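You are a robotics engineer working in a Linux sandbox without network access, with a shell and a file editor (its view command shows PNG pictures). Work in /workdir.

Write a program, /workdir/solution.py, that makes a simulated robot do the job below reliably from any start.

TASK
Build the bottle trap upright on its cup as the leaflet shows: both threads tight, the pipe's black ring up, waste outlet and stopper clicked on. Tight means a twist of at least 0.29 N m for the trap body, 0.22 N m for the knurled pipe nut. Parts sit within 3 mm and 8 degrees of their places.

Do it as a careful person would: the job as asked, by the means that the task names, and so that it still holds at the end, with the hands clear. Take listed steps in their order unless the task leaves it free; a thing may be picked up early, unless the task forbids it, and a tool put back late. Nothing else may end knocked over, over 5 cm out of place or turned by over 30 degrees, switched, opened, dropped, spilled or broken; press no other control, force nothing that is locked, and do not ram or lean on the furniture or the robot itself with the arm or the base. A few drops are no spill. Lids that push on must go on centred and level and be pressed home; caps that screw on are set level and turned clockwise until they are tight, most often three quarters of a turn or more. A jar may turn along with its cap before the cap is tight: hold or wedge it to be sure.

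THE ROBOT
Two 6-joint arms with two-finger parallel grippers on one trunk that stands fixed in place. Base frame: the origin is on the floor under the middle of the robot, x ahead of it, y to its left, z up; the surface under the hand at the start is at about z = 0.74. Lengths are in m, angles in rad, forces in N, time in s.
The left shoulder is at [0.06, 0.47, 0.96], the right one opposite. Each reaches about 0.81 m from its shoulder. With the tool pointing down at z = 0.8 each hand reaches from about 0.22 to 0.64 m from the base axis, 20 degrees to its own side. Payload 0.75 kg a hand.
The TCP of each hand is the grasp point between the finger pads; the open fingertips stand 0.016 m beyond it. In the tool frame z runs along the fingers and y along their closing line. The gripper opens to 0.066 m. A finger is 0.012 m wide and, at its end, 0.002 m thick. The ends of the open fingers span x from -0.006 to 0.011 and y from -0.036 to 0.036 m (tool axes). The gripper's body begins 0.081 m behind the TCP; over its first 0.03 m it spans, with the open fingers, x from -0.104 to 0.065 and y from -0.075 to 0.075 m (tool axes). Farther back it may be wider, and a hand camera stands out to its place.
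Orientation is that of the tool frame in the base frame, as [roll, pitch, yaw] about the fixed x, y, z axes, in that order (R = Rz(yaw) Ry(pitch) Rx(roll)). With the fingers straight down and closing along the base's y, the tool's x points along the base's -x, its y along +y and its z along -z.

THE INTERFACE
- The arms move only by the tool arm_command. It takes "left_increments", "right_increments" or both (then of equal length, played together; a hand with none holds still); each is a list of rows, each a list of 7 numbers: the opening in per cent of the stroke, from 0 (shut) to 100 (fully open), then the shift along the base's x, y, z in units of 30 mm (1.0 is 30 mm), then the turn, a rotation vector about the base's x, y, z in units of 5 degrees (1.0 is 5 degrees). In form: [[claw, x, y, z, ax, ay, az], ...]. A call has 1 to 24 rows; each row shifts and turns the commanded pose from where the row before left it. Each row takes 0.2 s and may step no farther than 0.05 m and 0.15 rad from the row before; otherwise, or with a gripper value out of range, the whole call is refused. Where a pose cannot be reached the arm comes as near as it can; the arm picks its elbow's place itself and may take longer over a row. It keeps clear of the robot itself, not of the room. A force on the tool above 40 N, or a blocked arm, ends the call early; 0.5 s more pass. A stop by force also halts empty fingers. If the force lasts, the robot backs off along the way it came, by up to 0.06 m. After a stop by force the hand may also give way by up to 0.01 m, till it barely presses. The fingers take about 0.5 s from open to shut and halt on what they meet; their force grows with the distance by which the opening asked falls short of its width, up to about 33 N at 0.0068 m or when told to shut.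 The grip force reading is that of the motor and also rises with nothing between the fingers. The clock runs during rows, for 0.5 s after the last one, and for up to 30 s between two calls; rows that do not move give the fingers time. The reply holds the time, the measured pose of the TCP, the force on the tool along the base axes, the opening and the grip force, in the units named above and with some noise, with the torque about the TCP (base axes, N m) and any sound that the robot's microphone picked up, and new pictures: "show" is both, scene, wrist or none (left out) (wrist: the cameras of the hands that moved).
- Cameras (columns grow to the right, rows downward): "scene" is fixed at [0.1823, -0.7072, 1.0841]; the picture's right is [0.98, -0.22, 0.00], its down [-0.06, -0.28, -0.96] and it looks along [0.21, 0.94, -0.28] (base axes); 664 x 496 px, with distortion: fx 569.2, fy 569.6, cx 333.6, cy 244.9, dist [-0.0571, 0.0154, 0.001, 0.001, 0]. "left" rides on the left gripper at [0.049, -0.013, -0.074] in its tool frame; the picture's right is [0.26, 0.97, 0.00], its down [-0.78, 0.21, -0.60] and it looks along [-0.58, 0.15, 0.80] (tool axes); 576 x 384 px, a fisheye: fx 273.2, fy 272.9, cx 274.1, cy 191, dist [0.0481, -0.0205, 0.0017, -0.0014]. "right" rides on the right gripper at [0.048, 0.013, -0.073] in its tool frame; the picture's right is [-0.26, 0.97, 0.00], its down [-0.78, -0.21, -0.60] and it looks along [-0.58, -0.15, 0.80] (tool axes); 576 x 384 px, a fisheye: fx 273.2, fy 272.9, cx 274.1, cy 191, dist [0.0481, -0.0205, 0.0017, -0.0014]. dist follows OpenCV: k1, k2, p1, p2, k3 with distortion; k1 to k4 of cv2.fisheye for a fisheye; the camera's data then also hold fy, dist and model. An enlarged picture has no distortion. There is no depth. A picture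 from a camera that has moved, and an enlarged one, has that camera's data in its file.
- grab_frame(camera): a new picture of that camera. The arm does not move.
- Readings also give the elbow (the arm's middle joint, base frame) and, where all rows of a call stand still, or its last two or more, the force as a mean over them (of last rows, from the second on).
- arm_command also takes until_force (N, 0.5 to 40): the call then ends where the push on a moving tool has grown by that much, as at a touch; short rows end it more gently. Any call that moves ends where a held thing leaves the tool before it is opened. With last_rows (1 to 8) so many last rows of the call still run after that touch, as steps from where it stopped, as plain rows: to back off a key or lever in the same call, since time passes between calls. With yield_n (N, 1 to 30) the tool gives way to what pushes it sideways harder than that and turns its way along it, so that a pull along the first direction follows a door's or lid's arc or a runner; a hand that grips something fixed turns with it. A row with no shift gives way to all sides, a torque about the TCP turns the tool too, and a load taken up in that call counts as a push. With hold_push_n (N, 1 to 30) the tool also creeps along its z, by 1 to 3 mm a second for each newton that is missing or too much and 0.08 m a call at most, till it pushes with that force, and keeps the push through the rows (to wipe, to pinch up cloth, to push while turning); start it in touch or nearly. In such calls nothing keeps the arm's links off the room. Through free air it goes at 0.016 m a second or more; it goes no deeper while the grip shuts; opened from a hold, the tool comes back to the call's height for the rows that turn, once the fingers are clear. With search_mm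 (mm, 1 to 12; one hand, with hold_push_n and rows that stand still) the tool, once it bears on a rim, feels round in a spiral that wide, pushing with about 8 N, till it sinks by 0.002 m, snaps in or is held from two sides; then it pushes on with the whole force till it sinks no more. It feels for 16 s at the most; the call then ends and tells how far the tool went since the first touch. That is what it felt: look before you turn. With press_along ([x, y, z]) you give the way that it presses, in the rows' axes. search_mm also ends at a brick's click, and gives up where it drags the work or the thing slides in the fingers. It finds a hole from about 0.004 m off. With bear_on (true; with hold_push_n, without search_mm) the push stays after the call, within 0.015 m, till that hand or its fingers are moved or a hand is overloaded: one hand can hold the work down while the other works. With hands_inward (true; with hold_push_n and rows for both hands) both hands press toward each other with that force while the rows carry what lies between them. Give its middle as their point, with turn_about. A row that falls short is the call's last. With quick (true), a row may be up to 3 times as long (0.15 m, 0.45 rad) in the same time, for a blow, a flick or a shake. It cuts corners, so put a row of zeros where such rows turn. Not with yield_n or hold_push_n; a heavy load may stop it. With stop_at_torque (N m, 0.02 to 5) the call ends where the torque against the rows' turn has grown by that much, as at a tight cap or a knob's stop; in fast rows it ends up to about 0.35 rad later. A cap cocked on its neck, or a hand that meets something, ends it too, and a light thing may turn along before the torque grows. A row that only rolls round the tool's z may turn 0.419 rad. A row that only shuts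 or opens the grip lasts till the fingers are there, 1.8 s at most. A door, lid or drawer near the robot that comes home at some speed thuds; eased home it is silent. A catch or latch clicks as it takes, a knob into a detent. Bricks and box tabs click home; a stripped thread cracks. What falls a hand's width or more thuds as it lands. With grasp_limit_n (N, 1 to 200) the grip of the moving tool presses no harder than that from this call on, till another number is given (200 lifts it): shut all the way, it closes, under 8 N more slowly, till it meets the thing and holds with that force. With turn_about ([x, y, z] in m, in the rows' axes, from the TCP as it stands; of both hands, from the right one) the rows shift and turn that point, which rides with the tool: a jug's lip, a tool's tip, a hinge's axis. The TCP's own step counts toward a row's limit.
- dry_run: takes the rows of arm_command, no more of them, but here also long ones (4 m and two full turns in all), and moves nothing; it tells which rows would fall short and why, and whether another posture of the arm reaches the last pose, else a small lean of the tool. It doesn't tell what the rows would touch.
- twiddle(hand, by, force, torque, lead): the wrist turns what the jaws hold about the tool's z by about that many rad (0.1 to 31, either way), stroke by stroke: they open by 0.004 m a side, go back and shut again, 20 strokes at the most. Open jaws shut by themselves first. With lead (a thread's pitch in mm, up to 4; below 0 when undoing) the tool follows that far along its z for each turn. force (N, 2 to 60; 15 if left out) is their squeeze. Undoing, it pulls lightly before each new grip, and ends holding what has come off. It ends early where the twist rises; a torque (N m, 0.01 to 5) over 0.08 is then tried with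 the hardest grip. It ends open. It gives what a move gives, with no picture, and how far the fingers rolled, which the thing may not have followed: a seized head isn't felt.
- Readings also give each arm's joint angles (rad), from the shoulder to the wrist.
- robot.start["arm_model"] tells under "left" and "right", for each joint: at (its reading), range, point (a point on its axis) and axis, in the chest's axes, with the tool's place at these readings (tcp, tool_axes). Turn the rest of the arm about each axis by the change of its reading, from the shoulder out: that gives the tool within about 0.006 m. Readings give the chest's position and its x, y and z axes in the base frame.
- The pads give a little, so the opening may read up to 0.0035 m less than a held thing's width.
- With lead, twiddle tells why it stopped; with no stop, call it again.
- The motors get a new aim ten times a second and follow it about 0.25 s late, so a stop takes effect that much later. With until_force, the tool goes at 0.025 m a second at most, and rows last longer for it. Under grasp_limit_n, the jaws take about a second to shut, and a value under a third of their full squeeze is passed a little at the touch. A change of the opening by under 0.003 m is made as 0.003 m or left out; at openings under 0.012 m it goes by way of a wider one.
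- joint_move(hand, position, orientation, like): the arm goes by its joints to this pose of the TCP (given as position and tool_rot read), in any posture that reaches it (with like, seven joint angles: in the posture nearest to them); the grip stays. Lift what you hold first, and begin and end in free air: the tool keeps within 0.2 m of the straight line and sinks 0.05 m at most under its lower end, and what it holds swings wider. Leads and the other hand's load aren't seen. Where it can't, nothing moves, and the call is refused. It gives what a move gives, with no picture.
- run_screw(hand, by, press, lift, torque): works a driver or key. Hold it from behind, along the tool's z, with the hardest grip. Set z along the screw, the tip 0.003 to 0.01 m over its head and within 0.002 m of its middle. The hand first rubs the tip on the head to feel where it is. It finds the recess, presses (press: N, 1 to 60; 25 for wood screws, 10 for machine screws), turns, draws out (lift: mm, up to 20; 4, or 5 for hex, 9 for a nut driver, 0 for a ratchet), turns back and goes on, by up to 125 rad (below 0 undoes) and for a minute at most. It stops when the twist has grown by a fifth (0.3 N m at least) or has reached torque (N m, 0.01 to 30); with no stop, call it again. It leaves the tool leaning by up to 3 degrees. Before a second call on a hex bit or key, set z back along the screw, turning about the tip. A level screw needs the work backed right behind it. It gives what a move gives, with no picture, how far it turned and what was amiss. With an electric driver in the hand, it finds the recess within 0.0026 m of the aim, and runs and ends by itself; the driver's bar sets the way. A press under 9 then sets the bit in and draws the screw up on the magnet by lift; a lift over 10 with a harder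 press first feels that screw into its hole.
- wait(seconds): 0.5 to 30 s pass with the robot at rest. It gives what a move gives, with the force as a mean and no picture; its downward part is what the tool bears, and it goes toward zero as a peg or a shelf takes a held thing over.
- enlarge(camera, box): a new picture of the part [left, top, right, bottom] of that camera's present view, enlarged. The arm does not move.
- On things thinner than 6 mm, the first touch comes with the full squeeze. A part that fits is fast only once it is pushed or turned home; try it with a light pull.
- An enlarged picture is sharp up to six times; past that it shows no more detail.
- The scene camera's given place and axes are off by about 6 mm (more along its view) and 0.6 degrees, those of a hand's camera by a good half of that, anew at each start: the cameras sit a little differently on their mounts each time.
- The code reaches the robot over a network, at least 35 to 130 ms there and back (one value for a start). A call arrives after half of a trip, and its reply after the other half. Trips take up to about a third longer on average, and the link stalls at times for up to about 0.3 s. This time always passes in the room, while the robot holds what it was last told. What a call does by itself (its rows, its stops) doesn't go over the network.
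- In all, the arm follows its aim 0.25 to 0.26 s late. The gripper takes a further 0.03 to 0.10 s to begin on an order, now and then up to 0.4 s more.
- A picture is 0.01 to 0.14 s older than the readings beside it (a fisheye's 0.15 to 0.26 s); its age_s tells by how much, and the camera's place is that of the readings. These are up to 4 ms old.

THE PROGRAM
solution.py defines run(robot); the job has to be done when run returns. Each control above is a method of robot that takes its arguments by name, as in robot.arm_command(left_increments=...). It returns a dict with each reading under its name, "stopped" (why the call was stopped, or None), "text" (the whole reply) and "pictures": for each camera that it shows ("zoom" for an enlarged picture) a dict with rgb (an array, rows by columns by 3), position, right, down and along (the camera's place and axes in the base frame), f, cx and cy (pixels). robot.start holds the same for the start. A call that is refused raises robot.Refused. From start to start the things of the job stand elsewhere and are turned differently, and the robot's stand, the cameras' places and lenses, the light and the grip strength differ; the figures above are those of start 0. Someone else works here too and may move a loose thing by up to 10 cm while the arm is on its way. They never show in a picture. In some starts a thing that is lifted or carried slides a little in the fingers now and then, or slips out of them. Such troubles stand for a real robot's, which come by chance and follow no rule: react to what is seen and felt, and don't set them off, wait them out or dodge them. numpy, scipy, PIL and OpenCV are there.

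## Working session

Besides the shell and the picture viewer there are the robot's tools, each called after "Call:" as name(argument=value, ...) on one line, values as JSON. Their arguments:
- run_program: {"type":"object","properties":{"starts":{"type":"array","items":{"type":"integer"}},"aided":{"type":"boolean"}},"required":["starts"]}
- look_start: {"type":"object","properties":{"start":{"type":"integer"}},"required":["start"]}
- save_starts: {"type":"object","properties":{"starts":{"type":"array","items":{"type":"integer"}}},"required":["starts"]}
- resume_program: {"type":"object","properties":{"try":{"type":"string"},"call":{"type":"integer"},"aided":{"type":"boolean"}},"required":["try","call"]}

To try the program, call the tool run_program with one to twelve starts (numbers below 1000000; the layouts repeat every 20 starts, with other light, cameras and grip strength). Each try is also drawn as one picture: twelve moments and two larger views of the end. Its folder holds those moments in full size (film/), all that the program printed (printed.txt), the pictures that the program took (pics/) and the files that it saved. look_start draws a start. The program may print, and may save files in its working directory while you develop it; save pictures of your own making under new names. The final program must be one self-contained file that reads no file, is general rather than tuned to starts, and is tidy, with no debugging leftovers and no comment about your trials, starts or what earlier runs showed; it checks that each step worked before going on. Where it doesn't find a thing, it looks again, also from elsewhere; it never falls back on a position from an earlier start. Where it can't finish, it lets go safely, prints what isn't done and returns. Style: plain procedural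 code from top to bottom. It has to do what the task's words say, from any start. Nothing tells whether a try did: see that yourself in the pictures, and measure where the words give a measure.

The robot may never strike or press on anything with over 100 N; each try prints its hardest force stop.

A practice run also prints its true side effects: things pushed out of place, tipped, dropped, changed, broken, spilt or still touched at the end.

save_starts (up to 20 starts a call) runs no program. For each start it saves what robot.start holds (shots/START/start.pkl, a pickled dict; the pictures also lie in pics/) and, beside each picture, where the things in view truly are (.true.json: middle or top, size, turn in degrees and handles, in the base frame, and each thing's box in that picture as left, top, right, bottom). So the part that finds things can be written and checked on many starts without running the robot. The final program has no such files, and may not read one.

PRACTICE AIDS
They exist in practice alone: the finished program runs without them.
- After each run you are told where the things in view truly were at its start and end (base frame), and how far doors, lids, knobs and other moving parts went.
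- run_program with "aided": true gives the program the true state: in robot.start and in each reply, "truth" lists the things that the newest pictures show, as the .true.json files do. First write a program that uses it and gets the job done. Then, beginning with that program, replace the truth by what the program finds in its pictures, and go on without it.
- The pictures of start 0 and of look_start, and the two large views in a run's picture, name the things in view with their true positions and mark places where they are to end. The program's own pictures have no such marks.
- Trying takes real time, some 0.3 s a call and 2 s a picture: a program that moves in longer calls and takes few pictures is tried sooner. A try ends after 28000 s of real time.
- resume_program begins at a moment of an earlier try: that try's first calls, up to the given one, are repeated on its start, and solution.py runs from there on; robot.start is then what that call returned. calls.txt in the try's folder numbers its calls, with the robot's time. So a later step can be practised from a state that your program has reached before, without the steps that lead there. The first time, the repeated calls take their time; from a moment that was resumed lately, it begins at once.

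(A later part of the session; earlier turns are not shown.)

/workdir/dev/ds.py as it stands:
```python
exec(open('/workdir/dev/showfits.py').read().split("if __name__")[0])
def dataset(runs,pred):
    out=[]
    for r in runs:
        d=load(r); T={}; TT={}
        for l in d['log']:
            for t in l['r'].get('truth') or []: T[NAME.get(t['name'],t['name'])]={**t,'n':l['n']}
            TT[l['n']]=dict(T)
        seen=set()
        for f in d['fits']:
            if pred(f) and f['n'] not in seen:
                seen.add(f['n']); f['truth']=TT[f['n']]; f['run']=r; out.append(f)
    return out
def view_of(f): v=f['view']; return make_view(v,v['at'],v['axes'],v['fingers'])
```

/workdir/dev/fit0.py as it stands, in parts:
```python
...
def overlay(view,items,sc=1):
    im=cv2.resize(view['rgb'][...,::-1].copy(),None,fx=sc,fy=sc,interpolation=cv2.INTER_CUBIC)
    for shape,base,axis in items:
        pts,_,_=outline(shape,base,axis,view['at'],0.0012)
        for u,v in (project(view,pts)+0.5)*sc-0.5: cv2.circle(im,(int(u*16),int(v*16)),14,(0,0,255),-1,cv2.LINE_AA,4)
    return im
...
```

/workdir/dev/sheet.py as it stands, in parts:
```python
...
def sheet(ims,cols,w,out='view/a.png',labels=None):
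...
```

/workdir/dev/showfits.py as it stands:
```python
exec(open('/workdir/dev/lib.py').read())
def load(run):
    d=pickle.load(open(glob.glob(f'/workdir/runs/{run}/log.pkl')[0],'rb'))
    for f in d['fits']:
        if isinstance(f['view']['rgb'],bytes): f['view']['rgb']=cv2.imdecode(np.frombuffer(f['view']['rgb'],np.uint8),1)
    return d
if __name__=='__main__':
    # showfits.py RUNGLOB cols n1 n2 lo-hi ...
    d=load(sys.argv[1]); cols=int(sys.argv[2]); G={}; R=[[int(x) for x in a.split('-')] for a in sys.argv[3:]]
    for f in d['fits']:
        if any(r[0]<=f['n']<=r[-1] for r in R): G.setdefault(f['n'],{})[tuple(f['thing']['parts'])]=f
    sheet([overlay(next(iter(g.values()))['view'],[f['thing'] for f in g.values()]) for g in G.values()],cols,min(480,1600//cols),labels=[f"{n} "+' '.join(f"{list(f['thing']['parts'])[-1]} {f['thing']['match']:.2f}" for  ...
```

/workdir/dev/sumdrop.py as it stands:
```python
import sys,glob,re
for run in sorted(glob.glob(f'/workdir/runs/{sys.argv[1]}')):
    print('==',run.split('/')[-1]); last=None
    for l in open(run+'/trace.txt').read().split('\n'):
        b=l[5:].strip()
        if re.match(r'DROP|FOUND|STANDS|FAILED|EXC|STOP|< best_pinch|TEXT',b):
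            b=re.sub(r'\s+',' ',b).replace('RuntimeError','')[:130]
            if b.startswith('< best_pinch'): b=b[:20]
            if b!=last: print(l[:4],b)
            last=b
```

```bash
cd /workdir; python3 dev/sumdrop.py '037*' | cut -c1-150
```

```text
== 037_start0
  67 DROP sieve 0.0 [394.4 -6.1 840. ]
  78 FOUND sieve [361.3 -27.3 742.1] [0. 0. 1.] [sieve [363. -31. 740.] yaw -90.0 tilt 0 @78]
  78 STANDS sieve [sieve [363. -31. 740.] yaw -90.0 tilt 0 @78]
  87 DROP pipe 130.0 [406.9 48.5 859.5]
  90 TEXT ['heard: thud']
  99 FOUND pipe [405.9 192.1 753.7] [ 0. -1. 0.] [pipe [411. 138. 735.] yaw -178.0 tilt 90 @99]
  99 < best_pinch (right,
 121 STANDS pipe [pipe [ 438. -287. 740.] yaw -124.0 tilt 0 @121]
 132 DROP outlet 50.0 [434.5 -42.2 840. ]
 144 FOUND outlet [414.1 -93.4 779.7] [ 0. -0. -1.] [outlet [418. -94. 745.] yaw -12.0 tilt 180 @144]
 144 < best_pinch (right,
 166 < best_pinch (left, 
 189 < best_pinch (right,
 211 STANDS outlet [outlet [483. -78. 745.] yaw 2.0 tilt 0 @211]
 221 DROP body 130.0 [359.5 153.2 861.2]
 235 FOUND body [353.1 119.1 816.7] [ 0. -0. -1.] [body [355. 115.5 740. ] yaw 165.0 tilt 180 @235]
 235 < best_pinch (left, 
 313 STANDS body [body [338.5 161.8 740. ] yaw 1.0 tilt 0 @313]
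== 037_start1
  79 DROP body 0.0 [446.4 305.9 857.5]
  80 STOP stopped in row 8 (left hand): the held thing left the tool; the commanded pose is now the measured one
  80 TEXT ['stopped in row 8 (left hand): the held thing left the tool; the commanded pose is now the measured one']
  80 EXC ('the left arm was stopped: stopped in row 8 (left hand): the held thing left the tool; the commanded pose is now the measured
== 037_start11
  75 DROP sieve 0.0 [391. 46.8 840. ]
  88 FOUND sieve [391.5 56. 738.1] [0. 0. 1.] [sieve [395. 62. 745.] yaw -93.0 tilt 0 @88]
  88 < best_pinch (right,
 110 STANDS sieve [sieve [ 336. -146. 740.] yaw -72.0 tilt 0 @110]
 119 DROP pipe 50.0 [470.8 46.3 840. ]
 130 FOUND pipe [472.6 43.6 739.4] [0. 0. 1.] [pipe [476. 49. 745.] yaw -75.0 tilt 0 @130]
 130 STANDS pipe [pipe [476. 49. 745.] yaw -75.0 tilt 0 @130]
 139 DROP body 0.0 [437.3 252.1 856.1]
 153 FOUND body [404.1 272.3 770.9] [-0.7 0.7 -0.1] [body [374.9 304.2 728. ] yaw -137.0 tilt 93 @153]
 153 < best_pinch (left, 
 175 STANDS body [body [451.5 317.5 740. ] yaw -2.0 tilt 0 @175]
 184 DROP stopper 130.0 [265.9 -6.7 865.4]
 185 EXC IndexError('too many indices for array: array is 1-dimensional, but 2 were indexed') Traceback (most recent call last):
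 185 FAILED stopper too many indices for array: array is 1-dimensional, but 2 were indexed
== 037_start2
  66 DROP body 130.0 [414.9 290. 840.8]
 161 EXC LookupError('the body is not to be found')
 161 FAILED body the body is not to be found
 172 DROP stopper 130.0 [388.6 54.9 842.3]
 173 EXC IndexError('too many indices for array: array is 1-dimensional, but 2 were indexed') Traceback (most recent call last):
 173 FAILED stopper too many indices for array: array is 1-dimensional, but 2 were indexed
 183 DROP nut 50.0 [341.9 -26.1 840. ]
 194 FOUND nut [315.2 -16.4 746.5] [0. 0. 1.] [nut [315. -18. 745.] yaw -163.0 tilt 0 @194]
 194 STANDS nut [nut [315. -18. 745.] yaw -163.0 tilt 0 @194]
 206 DROP sieve 130.0 [436.6 -23.3 856.6]
 206 EXC IndexError('too many indices for array: array is 1-dimensional, but 2 were indexed') Traceback (most recent call last):
 206 FAILED sieve too many indices for array: array is 1-dimensional, but 2 were indexed
== 037_start3
  67 DROP stopper 50.0 [319.1 20.5 840. ]
  80 FOUND stopper [299.2 49.5 741.7] [0. 0. 1.] [stopper [299. 43. 740.] yaw -51.0 tilt 0 @80]
  80 STANDS stopper [stopper [299. 43. 740.] yaw -51.0 tilt 0 @80]
  90 DROP nut 50.0 [304.8 -31.2 840. ]
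 101 FOUND nut [286.5 -83.4 769.7] [-0.4 -0.9 -0. ] [nut [281. -97. 737.] yaw -25.0 tilt 90 @101]
 101 < best_pinch (right,
 123 STANDS nut [nut [ 327. -153. 745.] yaw 105.0 tilt 0 @123]
 133 DROP pipe 0.0 [436.5 34.1 840. ]
 145 FOUND pipe [458.7 32.5 769.7] [ 0.4 -0.9 -0.1] [pipe [479. -20. 740.] yaw -168.0 tilt 95 @145]
 145 < best_pinch (right,
 169 STANDS pipe [pipe [ 417. -260. 740.] yaw 31.0 tilt 0 @169]
 178 DROP outlet 130.0 [442.5 109.6 857. ]
 178 EXC IndexError('too many indices for array: array is 1-dimensional, but 2 were indexed') Traceback (most recent call last):
 178 FAILED outlet too many indices for array: array is 1-dimensional, but 2 were indexed
== 037_start4
  76 DROP sieve 130.0 [372.4 95.6 844.5]
  80 TEXT ['heard: thud']
  90 FOUND sieve [318.3 56.7 734.9] [0. 0. 1.] [sieve [321. 60. 740.] yaw 72.0 tilt 0 @90]
  90 STANDS sieve [sieve [321. 60. 740.] yaw 72.0 tilt 0 @90]
  99 DROP body 130.0 [518.6 311.6 869.1]
 100 EXC IndexError('too many indices for array: array is 1-dimensional, but 2 were indexed') Traceback (most recent call last):
 100 FAILED body too many indices for array: array is 1-dimensional, but 2 were indexed
 110 DROP nut 0.0 [369.4 -6.9 840. ]
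 122 FOUND nut [359.8 -13.3 745.8] [0. 0. 1.] [nut [359. -12. 745.] yaw -121.0 tilt 0 @122]
 122 STANDS nut [nut [359. -12. 745.] yaw -121.0 tilt 0 @122]
 133 DROP pipe 130.0 [367.1 87.8 849.9]
 136 TEXT ['heard: thud']
 147 FOUND pipe [460. 164.7 747.8] [-0.8 -0.6 0. ] [pipe [421. 141. 734.] yaw 127.0 tilt 90 @147]
 147 < best_pinch (left, 
 170 STANDS pipe [pipe [401. 74. 740.] yaw 117.0 tilt 0 @170]
== 037_start6
  63 DROP pipe 0.0 [403.9 6.5 840. ]
  75 FOUND pipe [422.7 8.5 749. ] [0.9 0.3 0. ] [pipe [478. 27. 735.] yaw -71.0 tilt 90 @75]
  75 < best_pinch (right,
 122 STANDS pipe [pipe [ 457. -301. 740.] yaw -102.0 tilt 0 @122]
 122 < best_pinch (right,
 152 DROP nut 90.0 [319.8 -44.4 840. ]
 164 FOUND nut [300.5 21.8 736.6] [0. 0. 1.] [nut [310. 21. 740.] yaw 171.0 tilt 0 @164]
 164 STANDS nut [nut [310. 21. 740.] yaw 171.0 tilt 0 @164]
 174 DROP stopper 90.0 [359.2 -44.7 840. ]
 187 FOUND stopper [344.8 -35.9 753.8] [ 0. 0. -1.] [stopper [353. -38. 740.] yaw -166.0 tilt 180 @187]
 187 < best_pinch (right,
 275 STANDS stopper [stopper [ 322. -211. 745.] yaw -26.0 tilt 180 @275]
 284 DROP sieve 130.0 [358. 126.6 866.6]
 287 TEXT ['heard: thud']
 303 FOUND sieve [322.2 284.7 745. ] [0. 0. 1.] [sieve [333. 284. 745.] yaw 165.0 tilt 0 @303]
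 303 < best_pinch (left, 
 338 STOP stopped in row 10 (left hand): the force on the tool passed its limit at 40 N (the readings are from after the stop); the com
 338 TEXT ['stopped in row 10 (left hand): the force on the tool passed its limit at 40 N (the readings are from after the stop); the c
 338 EXC ('the left arm was stopped: stopped in row 10 (left hand): the force on the tool passed its limit at 40 N (the readings are fr
 351 FOUND sieve [301.1 144.6 737.8] [0. 0. 1.] [sieve [312. 138. 740.] yaw 32.0 tilt 0 @351]
 351 < best_pinch (left, 
 444 EXC LookupError('the sieve could not be stood up')
 444 FAILED sieve the sieve could not be stood up
== 037_start7
  72 DROP nut 130.0 [315.9 -14.6 874.7]
  77 TEXT ['heard: thud']
  86 FOUND nut [312.6 -26.7 759.4] [-0. 0. -1.] [nut [310. -26. 745.] yaw -130.0 tilt 180 @86]
  86 < best_pinch (left, 
 110 < best_pinch (right,
 134 STANDS nut [nut [ 345. -165. 740.] yaw 167.0 tilt 0 @134]
 146 DROP stopper 130.0 [377.8 -21.7 853.9]
 166 FOUND stopper [498.3 -28.6 762.6] [-0.9 -0.5 0. ] [stopper [443. -81. 738.] yaw -163.0 tilt 25 @166]
 166 EXC LookupError('the stopper lies where no hand can take it')
 166 FAILED stopper the stopper lies where no hand can take it
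 166 < best_pinch (right,
 197 DROP outlet 50.0 [432.6 -83. 840. ]
 210 FOUND outlet [499.8 -35.3 757.9] [0.8 0.6 0.2] [outlet [514. -24. 735.] yaw 5.0 tilt 77 @210]
 210 < best_pinch (right,
 233 STANDS outlet [outlet [ 419. -150. 740.] yaw -57.0 tilt 0 @233]
 243 DROP sieve 0.0 [385.4 79.5 840. ]
 314 FOUND sieve [401.7 110. 757.5] [ 0.8 -0.4 -0.4] [sieve [404. 111. 739.] yaw -80.0 tilt 26 @314]
 314 < best_pinch (left, 
 359 EXC LookupError('the sieve could not be stood up')
 359 FAILED sieve the sieve could not be stood up
```

```bash
cd /workdir && awk '$1>=187 && $1<=275' runs/037_start6/trace.txt | grep -v 'is_handy\|swing\|park' | sed 's/  */ /g' | cut -c1-190 | awk '/ fit /{ if ($0 ~ /m 0\.[6-9]/) print; next} {print}' | head -120
```

```text
 187 fit stopper base [343.7 -37.6 733.2] moved [ 5.3 5.8 -9.8] axis [0.3 0.3] m 0.87 [stopper [353. -38. 740.] yaw -166.0 tilt 180 @187]
 187 fit stopper base [344.8 -35.9 753.8] moved [ 4.4 5.4 -8.2] axis T179/2 m 0.67 [stopper [353. -38. 740.] yaw -166.0 tilt 180 @187]
 187 < search True
 187 FOUND stopper [344.8 -35.9 753.8] [ 0. 0. -1.] [stopper [353. -38. 740.] yaw -166.0 tilt 180 @187]
 187 > pinch(stopper) t=417.8 real=594
 187 > best_pinch(stopper) t=417.8 real=594
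 187 < best_pinch (right, {}, array, array)
 189 right -> [366. -71.5 821.9] rows 26 err [-0.7 -0.2 -3. ] q [43. 37. 86. 29. 55. 84.] F [-3.1, -1.9, 1.8]
 190 fit stopper base [346.3 -36. 762.2] moved [ 1.5 -0. 8.4] axis T179/-137 m 0.70 [stopper [353. -38. 740.] yaw -166.0 tilt 180 @190]
 191 right -> [360.4 -54.8 793.5] rows 8 err [ 1.2 -0. 1. ] q [45. 42. 83. 30. 53. 86.] F [-3.8, -3.5, 2.1]
 192 fit stopper base [346. -35.8 761.2] moved [-0.2 0.2 -1. ] axis T179/-150 m 0.77 [stopper [353. -38. 740.] yaw -166.0 tilt 180 @192]
 193 right -> [350. -42.7 758.8] rows 7 err [-0.3 -0.4 -1. ] q [46. 46. 83. 32. 50. 84.] F [-3.1, -3.0, 2.3]
 194 grip 0.0 right tcp=[350.4 -42.3 759. ] lag=[ 3. 17. 6. -5. -3. 5.] F=[0.1, 0.2, -0.9] M=[-0.01, 0.06, 0.01] gap=0.0511 grip=28.1
 195 fit stopper base [346.2 -35.5 760.3] moved [ 0.2 0.3 -0.9] axis T179/41 m 0.79 [stopper [353. -38. 740.] yaw -166.0 tilt 180 @195]
 196 right -> [349.6 -43.5 785. ] rows 6 err [-0.7 -1.1 -4.8] q [46. 43. 83. 31. 53. 86.] F [4.8, 4.7, -2.9]
 197 fit stopper base [345.3 -36.8 786.4] moved [-0. 0. 0.1] axis T179/53 m 0.73 [stopper [352. -39. 766.] yaw -166.0 tilt 180 @197]
 197 < pinch right
 197 > set_down(right) t=446.6 real=615
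 197 > setting_pose(right) t=446.6 real=615
 197 < setting_pose ([ 300. -195. 745.], array, array)
 200 right -> [ 304.1 -201.9 806.7] rows 56 err [ 5. -0. 0.4] q [ 26. 24. 145. -59. -52. 10.] F [-1.3, -0.2, 1.6]
 201 fit stopper base [ 304. -204.6 799. ] moved [ 0.3 -0.2 0. ] axis T98/83 m 0.68 [stopper [ 313. -195. 762.] yaw -12.0 tilt 98 @201]
 202 right -> [ 297.8 -201.3 786.1] rows 8 err [-1.2 0.5 -0.3] q [ 27. 29. 145. -56. -55. 6.] F [-2.0, -1.2, 3.2]
 203 right -> [ 297.8 -201.6 781.2] rows 4 err [-1.2 0.1 0.9] q [ 26. 30. 144. -56. -55. 5.] F [-4.2, -2.4, 5.1]
 204 grip 0.066 right tcp=[ 298.4 -201.3 782.1] lag=[-1. 14. -2. 1. 3. -1.] F=[1.0, 0.9, 0.3] M=[-0.11, -0.02, 0.0] gap=0.0659 grip=0.1
 205 right -> [ 288.1 -250.7 823.4] rows 18 err [-1.2 0.4 -0.6] q [ 15. 18. 152. -71. -55. 12.] F [2.1, 0.7, -5.1]
 205 > find_again(right, {stopper}) t=474.4 real=646
 208 right -> [ 226.4 -286.6 1019.3] rows 34 err [-0.4 -2.8 -0.7] q [ 48. -28. 125. -1. 70. -0.] F [0.9, 0.4, -2.7]
 209 > search(right, {}, stopper, {}, [ 298.3 -203.9]) t=483.7 real=653
 210 fit stopper base [ 304.5 -164.2 737.6] moved [ 2.2 3.7 -5.4] axis [ 0.1 -0.2] m 0.96 [stopper [ 314. -165. 745.] yaw -27.0 tilt 180 @210]
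 210 fit stopper base [ 303.7 -166.2 764.8] moved [-0.6 -2.2 2.8] axis T178/166 m 0.65 [stopper [ 314. -165. 745.] yaw -27.0 tilt 180 @210]
 210 < search True
 210 > pinch(stopper) t=483.7 real=670
 210 > best_pinch(stopper) t=483.7 real=670
 210 < best_pinch (right, {}, array, array)
 212 right -> [ 289. -226.4 819.7] rows 29 err [ 0.7 -0.2 -2.4] q [ 29. 11. 148. -69. -35. 27.] F [0.6, 1.5, 2.1]
 213 fit stopper base [ 305.7 -164.5 765. ] moved [2. 1.7 0.2] axis T179/-110 m 0.69 [stopper [ 314. -165. 745.] yaw -27.0 tilt 180 @213]
 214 right -> [ 298.3 -192.4 792.3] rows 13 err [0.9 0.8 1.6] q [ 35. 20. 143. -55. -35. 16.] F [-1.4, -1.7, 1.7]
 215 fit stopper base [ 306. -164.4 764.9] moved [ 0.3 0.1 -0.1] axis T179/-92 m 0.60 [stopper [ 314. -165. 745.] yaw -27.0 tilt 180 @215]
 216 right -> [ 303.7 -168.4 766.1] rows 11 err [-0.7 1.2 0.4] q [ 39. 27. 138. -48. -36. 12.] F [-1.2, -1.4, 0.8]
 217 grip 0.0 right tcp=[ 303.5 -168.3 766.1] lag=[-3. 16. 5. -3. -2. -3.] F=[-0.2, -0.1, -0.2] M=[0.0, -0.04, -0.02] gap=0.0511 grip=27.8
 218 fit stopper base [ 304.9 -163.5 764.7] moved [-1.1 0.9 -0.2] axis T179/-130 m 0.63 [stopper [ 312. -164. 745.] yaw -27.0 tilt 180 @218]
 219 right -> [ 303.2 -169.7 794.7] rows 10 err [-1.2 -0.2 -0.9] q [ 39. 21. 139. -55. -31. 21.] F [2.5, 1.0, -5.0]
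 220 fit stopper base [ 304.4 -165.3 793.4] moved [-0.2 -0.4 0.1] axis T179/-144 m 0.64 [stopper [ 312. -166. 774.] yaw -27.0 tilt 180 @220]
 220 < pinch right
 220 > set_down(right) t=514.2 real=692
 220 > setting_pose(right) t=514.2 real=692
 220 < setting_pose ([ 300. -195. 745.], array, array)
 223 right -> [ 297.8 -206.4 800. ] rows 55 err [ 0.2 -0.7 -0.7] q [ 29. 20. 144. -64. -42. -162.] F [-2.2, -1.7, 2.0]
 225 right -> [ 299.3 -205.7 780.6] rows 8 err [ 1.7 0.2 -0.2] q [ 29. 25. 144. -60. -44. -167.] F [-2.4, -0.2, 2.4]
 226 right -> [ 299.5 -205.8 776.4] rows 3 err [2. 0.1 1.6] q [ 29. 26. 144. -58. -45. -169.] F [0.1, -1.9, 7.7]
 227 grip 0.066 right tcp=[ 299.9 -205. 776.1] lag=[ -0. 17. 2. 3. 0. -10.] F=[-0.2, 0.0, 0.1] M=[-0.2, -0.01, 0.0] gap=0.0659 grip=0.0
 228 right -> [ 288.1 -249. 824.6] rows 21 err [-0.8 1.3 -0.5] q [ 20. 12. 151. -75. -44. -158.] F [2.4, 1.2, -4.2]
 228 > find_again(right, {stopper}) t=541.8 real=723
 232 right -> [ 226.6 -284.8 1019.5] rows 35 err [-0.7 -0.6 -0.5] q [ 48. -28. 125. -1. 70. 0.] F [0.5, 0.7, -3.0]
 233 > search(right, {}, stopper, {}, [ 300.2 -203.3]) t=554.6 real=732
 237 < search False
 238 right -> [ 176.2 -249.8 1021.3] rows 5 err [ 0.9 -1.6 1.3] q [ 62. -31. 128. -1. 66. -0.] F [2.3, 2.1, 1.8]
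 239 > search(right, {}, stopper, {}, [ 240.2 -123.3]) t=566.2 real=752
 243 < search False
 244 right -> [ 233.4 -289.3 1018.8] rows 6 err [-0.2 0.8 -1.2] q [ 46. -18. 117. -0. 83. -0.] F [-1.8, -2.3, -2.6]
 245 > search(right, {}, stopper, {}, [ 240.2 -283.3]) t=578.1 real=775
 249 < search False
 250 right -> [ 253.3 -309.8 1020.4] rows 7 err [1.2 0.2 0.4] q [ 39. -33. 129. -1. 63. -0.] F [1.6, 2.3, 2.2]
 251 > search(right, {}, stopper, {}, [ 380.2 -203.3]) t=588.6 real=792
 252 fit stopper base [ 304. -174.4 767.1] moved [ 2.1 1.6 -2.8] axis T89/-103 m 0.70 [stopper [ 305. -193. 743.] yaw 166.0 tilt 90 @252]
 252 < search True
 252 > pinch(stopper) t=588.6 real=814
 252 > best_pinch(stopper) t=588.6 real=814
 252 < best_pinch (right, {}, array, array)
 254 right -> [ 288.1 -246.1 834. ] rows 28 err [ 0.6 0.4 -0.1] q [ 24. 7. 150. -80. -36. 33.] F [-0.1, 0.5, 2.0]
 255 fit stopper base [ 300.4 -178.2 772.6] moved [-3.5 -3.8 5.5] axis T90/-103 m 0.95 [stopper [ 305. -193. 743.] yaw 166.0 tilt 90 @255]
 256 right -> [ 292.1 -220.2 808.2] rows 13 err [ 1.6 -0.3 1.3] q [ 29. 16. 147. -64. -38. 21.] F [-1.1, -0.9, 2.7]
 257 fit stopper base [ 300.9 -178.6 772.6] moved [ 0.5 -0.4 -0. ] axis T90/-103 m 0.95 [stopper [ 305. -193. 743.] yaw 166.0 tilt 90 @257]
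 258 right -> [ 297.6 -194.9 781.8] rows 11 err [ 0.8 0.9 -0.9] q [ 33. 24. 143. -55. -39. 15.] F [-0.4, -1.3, 1.8]
 259 grip 0.0 right tcp=[ 297.4 -194.3 782. ] lag=[2. 9. 4. 0. 4. 4.] F=[0.3, -0.2, -0.5] M=[0.14, 0.01, 0.08] gap=0.0526 grip=28.0
 260 fit stopper base [ 301.2 -178.1 772.6] moved [ 0.2 0.5 -0. ] axis T90/-103 m 0.91 [stopper [ 305. -193. 743.] yaw 166.0 tilt 90 @260]
 261 right -> [ 296.8 -196.7 810.3] rows 11 err [-0. -1. -2.4] q [ 33. 16. 144. -63. -35. 25.] F [2.0, 1.3, -4.5]
 262 fit stopper base [ 300.6 -180.6 800.8] moved [ 0. 0. -0.] axis T90/-104 m 0.91 [stopper [ 305. -196. 771.] yaw 166.0 tilt 90 @262]
 262 < pinch right
 262 > set_down(right) t=618.5 real=833
 262 > setting_pose(right) t=618.5 real=833
 262 < setting_pose ([ 315. -210. 745.], array, array)
 265 right -> [ 313.2 -218.3 788. ] rows 51 err [0.7 0.8 1.4] q [ 28. 21. 143. -65. -36. -159.] F [-1.0, -0.1, 1.6]
 266 fit stopper base [ 316. -208.2 771.4] moved [ 0.3 0.9 -0.1] axis [-0.1 -0.7] m 0.95 [stopper [ 323. -210. 775.] yaw -26.0 tilt 180 @266]
 267 right -> [ 311.1 -218.8 766.8] rows 8 err [-1.1 1.1 0. ] q [ 28. 26. 142. -60. -37. -164.] F [-0.9, -1.1, 2.7]
 268 right -> [ 312.2 -219.9 759.8] rows 3 err [-0. 0. -1.] q [ 28. 27. 142. -58. -38. -166.] F [-1.8, -0.6, 1.7]
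 269 grip 0.066 right tcp=[ 312.7 -219.6 759.9] lag=[ 2. 12. 2. -1. 4. -1.] F=[-0.7, -0.8, 0.3] M=[0.11, -0.03, 0.01] gap=0.0659 grip=0.0
 270 right -> [ 302.4 -259. 815.5] rows 22 err [ 0.6 0.7 -0. ] q [ 20. 11. 148. -78. -37. -151.] F [3.0, 1.5, -2.7]
 270 > find_again(right, {stopper}) t=642.5 real=855
 273 right -> [ 233.5 -292.9 1018.2] rows 33 err [-1.7 -1.3 -1.8] q [ 45. -29. 126. -0. 69. -1.] F [1.2, 0.6, -2.7]
 274 > search(right, {}, stopper, {}, [ 315.5 -209.7]) t=654.2 real=863
 275 fit stopper base [ 313.4 -210.8 738.6] moved [ 1.9 0.9 -4.4] axis [ 0.1 -0.1] m 0.96 [stopper [ 322. -211. 745.] yaw -26.0 tilt 180 @275]
 275 fit stopper base [ 313.1 -210.8 763.2] moved [-0.4 0.9 1.2] axis T177/-86 m 0.66 [stopper [ 322. -211. 745.] yaw -26.0 tilt 180 @275]
 275 < search True
 275 STANDS stopper [stopper [ 322. -211. 745.] yaw -26.0 tilt 180 @275]
 275 < regain True
 275 > drop(sieve, Generator(PCG64)) t=654.2 real=882
 275 > take(sieve) t=654.2 real=882
 275 > best_tilt(sieve) t=654.2 real=882
 275 < best_tilt 0.6981
 275 > approach(sieve, {}, [-642.8 0. -766. ]) t=654.2 real=882
```

```bash
cd /workdir && cat > dev/showall.py <<'EOF'
exec(open('/workdir/dev/ds.py').read())
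# showall.py RUN cols n... : the best two fits of differing tilt per picture, cropped
d=load(sys.argv[1]); ims=[]; labs=[]
for n in map(int,sys.argv[3:]):
    F=sorted([f for f in d['fits'] if f['n']==n],key=lambda f:-f['thing']['match']); out=F[:1]+[f for f in F if abs(f['thing']['axis'][2]-F[0]['thing']['axis'][2])>0.3][:1]
    for f in out:
        t=f['thing']; ims.append(overlay(f['view'],[t],1.5,True)); labs.append(f"{n} T{np.degrees(np.arccos(np.clip(t['axis'][2],-1,1))):.0f} m{t['match']:.2f} a{t.get('all round',0):.2f} n{t['count']}")
sheet(ims,int(sys.argv[2]),1600//int(sys.argv[2]),labels=labs)
EOF
python3 dev/showall.py 037_start6 5 187 210 275 215 252 255 266
```

```text
(no output)
```

View /workdir/view/a.png

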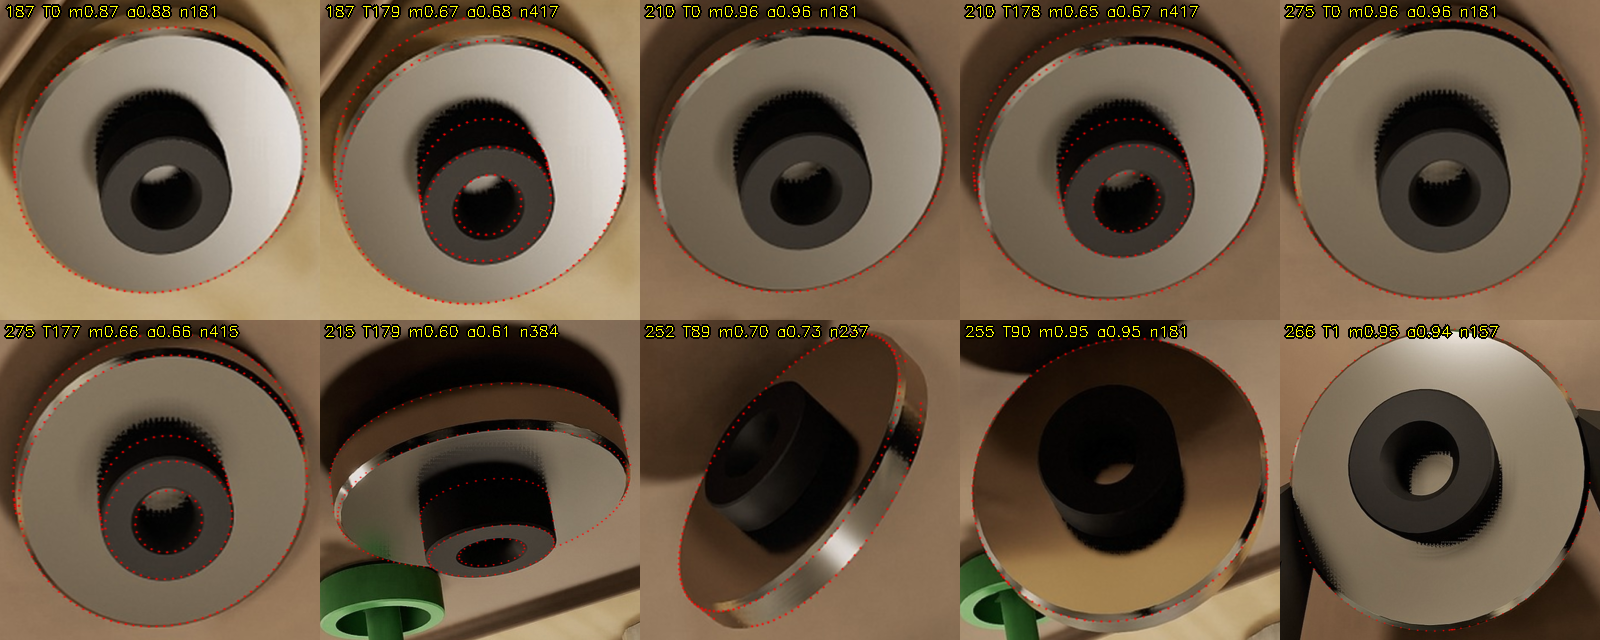

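```bash
cd /workdir && cat > dev/tr.sh <<'EOF'
#!/bin/bash
# tr.sh RUN from to [minmatch digit] : compact trace
awk -v a=$2 -v b=$3 '$1>=a && $1<=b' /workdir/runs/$1/trace.txt | grep -v '> is_handy\|> swing\|> park\|> watch\|> best_\|> gauge\|> setting_pose\|< search\|> inspect\|< inspect\|CHECKP' | sed 's/  */ /g; s/ t=[0-9.]* real=[0-9]*//; s/\[ /[/g; s/\. / /g; s/\.\]/]/g; s/ @[0-9]*//' | cut -c1-${W:-170} | awk -v m=${4:-0} '/ fit /{ match($0,/ m [0-9.]+/); if (substr($0,RSTART+3,4)+0>=m) print; next} {print}'
EOF
chmod +x dev/tr.sh; dev/tr.sh 037_start6 303 385 0.6 | head -90
```

```text
 303 fit sieve base [322.2 284.6 745 ] moved [-1.5 -2.9 2 ] axis [0 0.2] m 0.84 [sieve [333 284 745] yaw 165.0 tilt 0]
 303 FOUND sieve [322.2 284.7 745 ] [0 0 1] [sieve [333 284 745] yaw 165.0 tilt 0]
 303 < is_handy False
 303 > pinch(sieve)
 303 < best_pinch (left, {}, array, array)
 304 right -> [300.8 -237.4 1021.9] rows 18 err [0.8 2.6 1.9] q [44 -12 111 -0 68 -1] F [2.9, 2.1, 0.6]
 305 left -> [330.9 290.7 841.6] rows 17 err [-1.1 0.3 -1.7] q [29 11 122 10 48 56] F [0.4, 0.7, 2.3]
 306 fit sieve base [323.8 286.9 743.7] moved [1.6 2.2 -1.2] axis [-0.2 0.6] m 0.86 [sieve [333 284 745] yaw 165.0 tilt 0]
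 307 left -> [330.4 289.8 796.7] rows 10 err [0.2 -0.9 -0.5] q [29 17 124 12 39 55] F [1.0, -0.7, 2.7]
 308 fit sieve base [323.6 286.6 744.6] moved [-0.2 -0.5 0.9] axis [-0 0.6] m 0.87 [sieve [333 284 745] yaw 165.0 tilt 0]
 309 left -> [327.5 289.4 763.6] rows 8 err [0.2 0.5 0.4] q [29 22 125 13 33 54] F [0.7, -0.9, 1.1]
 310 grip 0.0 left tcp=[327.2 289.6 763.4] lag=[-2 10 11 3 -2 -6] F=[-0.9, 1.2, 1.2] M=[-0.01, -0.13, -0.03] gap=0.0316 grip=28.1
 311 fit sieve base [322.6 286.9 745.2] moved [-0.9 0.2 0.6] axis [-0 0.4] m 0.83 [sieve [333 284 745] yaw 164.0 tilt 0]
 312 left -> [327.7 288.8 791.9] rows 8 err [0.4 -0 -1.3] q [30 18 124 11 38 57] F [-1.8, 0.4, -3.5]
 313 fit sieve base [323.1 286.4 773.8] moved [0 0 0] axis [-0.1 -0.5] m 0.86 [sieve [333 283 773] yaw 164.0 tilt 1]
 313 < pinch left
 313 > set_down(left)
 313 < setting_pose ([300 135 740], array, array)
 314 left -> [299.3 138.8 784.2] rows 20 err [-0.2 -1.5 1 ] q [51 26 110 9 36 145] F [-2.0, 2.4, 2.4]
 315 fit sieve base [299.8 133.5 765.9] moved [-0 0.1 -0.1] axis [-0.3 0.2] m 0.84 [sieve [310 131 766] yaw -130.0 tilt 0]
 316 left -> [299.1 141.2 762.5] rows 5 err [-0.5 1 -0.7] q [51 30 110 10 34 144] F [0.1, -1.5, 2.3]
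 317 left -> [300.5 139.8 758.3] rows 3 err [0.9 -0.4 1 ] q [51 30 110 10 33 144] F [-1.6, 3.2, 4.0]
 318 grip 0.0484 left tcp=[301.2 140 758.5] lag=[1 14 10 -6 -5 4] F=[-1.0, 2.1, -0.4] M=[-0.15, -0.09, 0.05] gap=0.0484 grip=0.1
 319 left -> [300.9 144.1 829.8] rows 15 err [1.7 -1.3 1.7] q [51 20 110 8 43 145] F [1.6, -2.5, -2.4]
 319 > find_again(left, {sieve})
 322 left -> [206.1 269.2 1022 ] rows 31 err [-0.1 1.9 2 ] q [52 -33 129 5 63 0] F [1.5, -1.7, 0.6]
 323 > search(left, {}, sieve, {}, [301.7 134.9])
 324 fit sieve base [298.7 140.2 744.6] moved [6.5 -9.6 -17.7] axis T115/-55 m 0.60 [sieve [311 132 740] yaw -130.0 tilt 0]
 324 fit sieve base [300.4 137.7 740.2] moved [0.7 -1.1 -2.8] axis [0.3 -0.2] m 0.83 [sieve [311 132 740] yaw -130.0 tilt 0]
 324 < is_handy False
 324 > pinch(sieve)
 324 < best_pinch (left, {}, array, array)
 326 left -> [300.6 135.2 834.7] rows 31 err [-1.6 0.4 -4 ] q [53 23 103 5 51 -6] F [-2.7, 2.2, 1.0]
 327 fit sieve base [301.1 135.1 740.4] moved [0.6 -2.6 0.2] axis [0.1 0.1] m 0.90 [sieve [311 132 740] yaw -130.0 tilt 0]
 328 left -> [303.4 132.2 793.4] rows 8 err [0.5 0 -0.5] q [53 28 104 5 45 -6] F [0.7, -0.7, 1.2]
 329 fit sieve base [301.1 135.1 740.3] moved [-0.1 -0 -0 ] axis [0.3 0.1] m 0.86 [sieve [311 132 740] yaw -130.0 tilt 0]
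 330 left -> [303.3 132.2 758.9] rows 7 err [0.4 -0 0.1] q [53 33 104 5 41 -6] F [0.4, -0.6, 2.3]
 331 grip 0.0 left tcp=[303.4 132.3 759.1] lag=[1 13 6 -6 1 5] F=[-0.4, 0.3, 0.4] M=[-0.08, -0.05, 0.02] gap=0.0316 grip=28.4
 332 fit sieve base [301.6 135.5 740.5] moved [0.5 0.4 0.1] axis [-0 -0.1] m 0.82 [sieve [312 132 740] yaw -130.0 tilt 0]
 333 left -> [302.1 133.9 785.2] rows 7 err [-0.8 1.7 -3.6] q [53 29 104 5 45 -6] F [1.1, -1.4, -3.5]
 334 fit sieve base [300.3 137.1 766.4] moved [0.1 -0 -0.2] axis [0.1 -0.3] m 0.82 [sieve [310 134 766] yaw -130.0 tilt 0]
 334 < pinch left
 334 > set_down(left)
 334 < setting_pose ([405 75 740], array, array)
 336 left -> [416.3 64.6 814.2] rows 29 err [7.9 -9.1 30.4] q [47 45 68 5 62 29] F [-3.8, 4.0, 31.3]
 338 STOP stopped in row 10 (left hand): the force on the tool passed its limit at 40 N (the readings are from after the stop); the commanded pose is now the measured one
 338 TEXT ['stopped in row 10 (left hand): the force on the tool passed its limit at 40 N (the readings are from after the stop); the commanded pose is now the measured o
 338 EXC RuntimeError('the left arm was stopped: stopped in row 10 (left hand): the force on the tool passed its limit at 40 N (the readings are from after the stop); the
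 338 EXC RuntimeError('the left arm was stopped: stopped in row 10 (left hand): the force on the tool passed its limit at 40 N (the readings are from after the stop); the
 338 > recover()
 338 > set_down(left)
 338 < setting_pose ([300 135 740], array, array)
 340 left -> [298.9 143.2 781.9] rows 33 err [-1.4 3.8 -0 ] q [51 28 108 9 41 145] F [0.5, -0.2, 1.5]
 341 fit sieve base [299 140 765] moved [0.3 0.4 0.2] axis [-1.5 -5.1] m 0.83 [sieve [309 135 763] yaw 31.0 tilt 5]
 342 left -> [301.3 145.1 763.1] rows 7 err [1 5.4 1.5] q [49 30 110 14 36 140] F [0.4, -0.6, 3.4]
 343 left -> [302.5 144.9 756.8] rows 4 err [2.1 5.2 1.3] q [49 31 110 15 34 138] F [-1.0, 0.8, 9.0]
 344 grip 0.0484 left tcp=[304.4 150.7 757.1] lag=[10 4 -23 -65 48 70] F=[1.4, -1.7, -1.0] M=[-0.05, 0.0, 0.08] gap=0.0484 grip=0.1
 345 left -> [305.5 149.4 826.6] rows 14 err [1.9 1.7 0.7] q [48 21 109 13 45 140] F [1.5, -0.6, -4.1]
 345 > find_again(left, {sieve})
 348 left -> [208.6 269.5 1008.5] rows 29 err [-2.2 -1.2 -11.5] q [50 -32 131 7 61 -2] F [-0.8, -1.7, -3.0]
 349 > search(left, {}, sieve, {}, [304.5 146.9])
 350 fit sieve base [301 144.7 737.8] moved [2.5 -2.2 -5.2] axis [0.4 -0.3] m 0.80 [sieve [312 138 740] yaw 32.0 tilt 0]
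 351 grip 0.066 right tcp=[299.5 -240.2 1023.6] lag=[-2 14 7 2 2 -5] F=[-1.2, 0.5, -1.5] M=[-0.01, -0.09, 0.02] gap=0.0659 grip=0.0
 351 > regain(sieve)
 351 FOUND sieve [301.1 144.6 737.8] [0 0 1] [sieve [312 138 740] yaw 32.0 tilt 0]
 351 < is_handy False
 351 > pinch(sieve)
 351 < best_pinch (left, {}, array, array)
 353 left -> [295.6 151.1 827.5] rows 28 err [-3.3 2.6 -9.1] q [51 19 112 7 41 -9] F [-1.8, 2.4, 0.2]
 354 fit sieve base [302 141.3 740.3] moved [0.9 -3.2 2.5] axis [0.3 -0 ] m 0.87 [sieve [312 138 740] yaw 32.0 tilt 0]
 355 left -> [303.1 141.2 793.5] rows 9 err [1.3 -0.7 -0.8] q [52 25 111 6 36 -8] F [-1.5, 3.1, 1.3]
 356 fit sieve base [302.6 141.2 740.3] moved [0.5 -0.2 0.1] axis [0.3 0.1] m 0.85 [sieve [312 138 740] yaw 32.0 tilt 0]
 357 left -> [303.1 138.7 759.3] rows 8 err [-0.9 -0.4 -0.2] q [52 30 110 5 32 -7] F [-0.5, 2.3, 1.9]
 358 grip 0.0 left tcp=[303 138 759.2] lag=[-1 16 2 1 6 -3] F=[0.9, -0.8, 0.1] M=[0.08, 0.03, -0.03] gap=0.0308 grip=27.7
 359 fit sieve base [301.7 140.6 740.2] moved [-1.1 -0.6 -0.1] axis [0.3 0.1] m 0.79 [sieve [312 137 740] yaw 31.0 tilt 0]
 360 left -> [303.1 136.3 789.7] rows 7 err [-0.8 -2.8 0.2] q [52 26 110 6 36 -8] F [0.6, 0.2, -3.1]
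 361 fit sieve base [301.8 138.7 770.7] moved [0.1 -0.1 -0 ] axis [0.2 0.6] m 0.82 [sieve [312 135 770] yaw 31.0 tilt 0]
 361 < pinch left
 361 > set_down(left)
 361 < setting_pose ([300 135 740], array, array)
 362 left -> [301.2 133 782.7] rows 3 err [-0.3 0.4 -1.2] q [53 27 109 4 36 0] F [-1.8, 2.6, 1.9]
 363 fit sieve base [299.7 135.4 763.7] moved [0 -0 -0.1] axis [0.2 -0 ] m 0.79 [sieve [309 132 764] yaw 37.0 tilt 0]
 364 left -> [299.8 134.7 761.5] rows 5 err [-1.6 2.1 -2.6] q [53 30 110 4 33 0] F [0.3, -0.3, 1.5]
 365 left -> [301.9 131.6 759 ] rows 2 err [0.4 -1 0.9] q [53 31 109 4 32 0] F [-2.6, 2.6, 5.2]
 366 grip 0.0484 left tcp=[302.1 131.1 758.7] lag=[-1 17 6 1 -3 1] F=[1.5, 0.9, -1.0] M=[0.06, 0.0, -0.04] gap=0.0488 grip=0.0
 367 left -> [296.9 137 828.2] rows 15 err [-1 0.2 -0.6] q [53 20 109 4 42 1] F [2.1, -3.2, -2.4]
 367 > find_again(left, {sieve})
 369 left -> [204.7 265.5 1022.6] rows 14 err [-0.7 -1.2 2.6] q [53 -33 129 5 63 0] F [1.9, -1.7, -1.3]
 370 > search(left, {}, sieve, {}, [300.7 133.4])
 371 fit sieve base [300.1 136.2 740.4] moved [1.3 -1.2 -2.6] axis [0.3 -0.1] m 0.82 [sieve [310 131 740] yaw 37.0 tilt 0]
```

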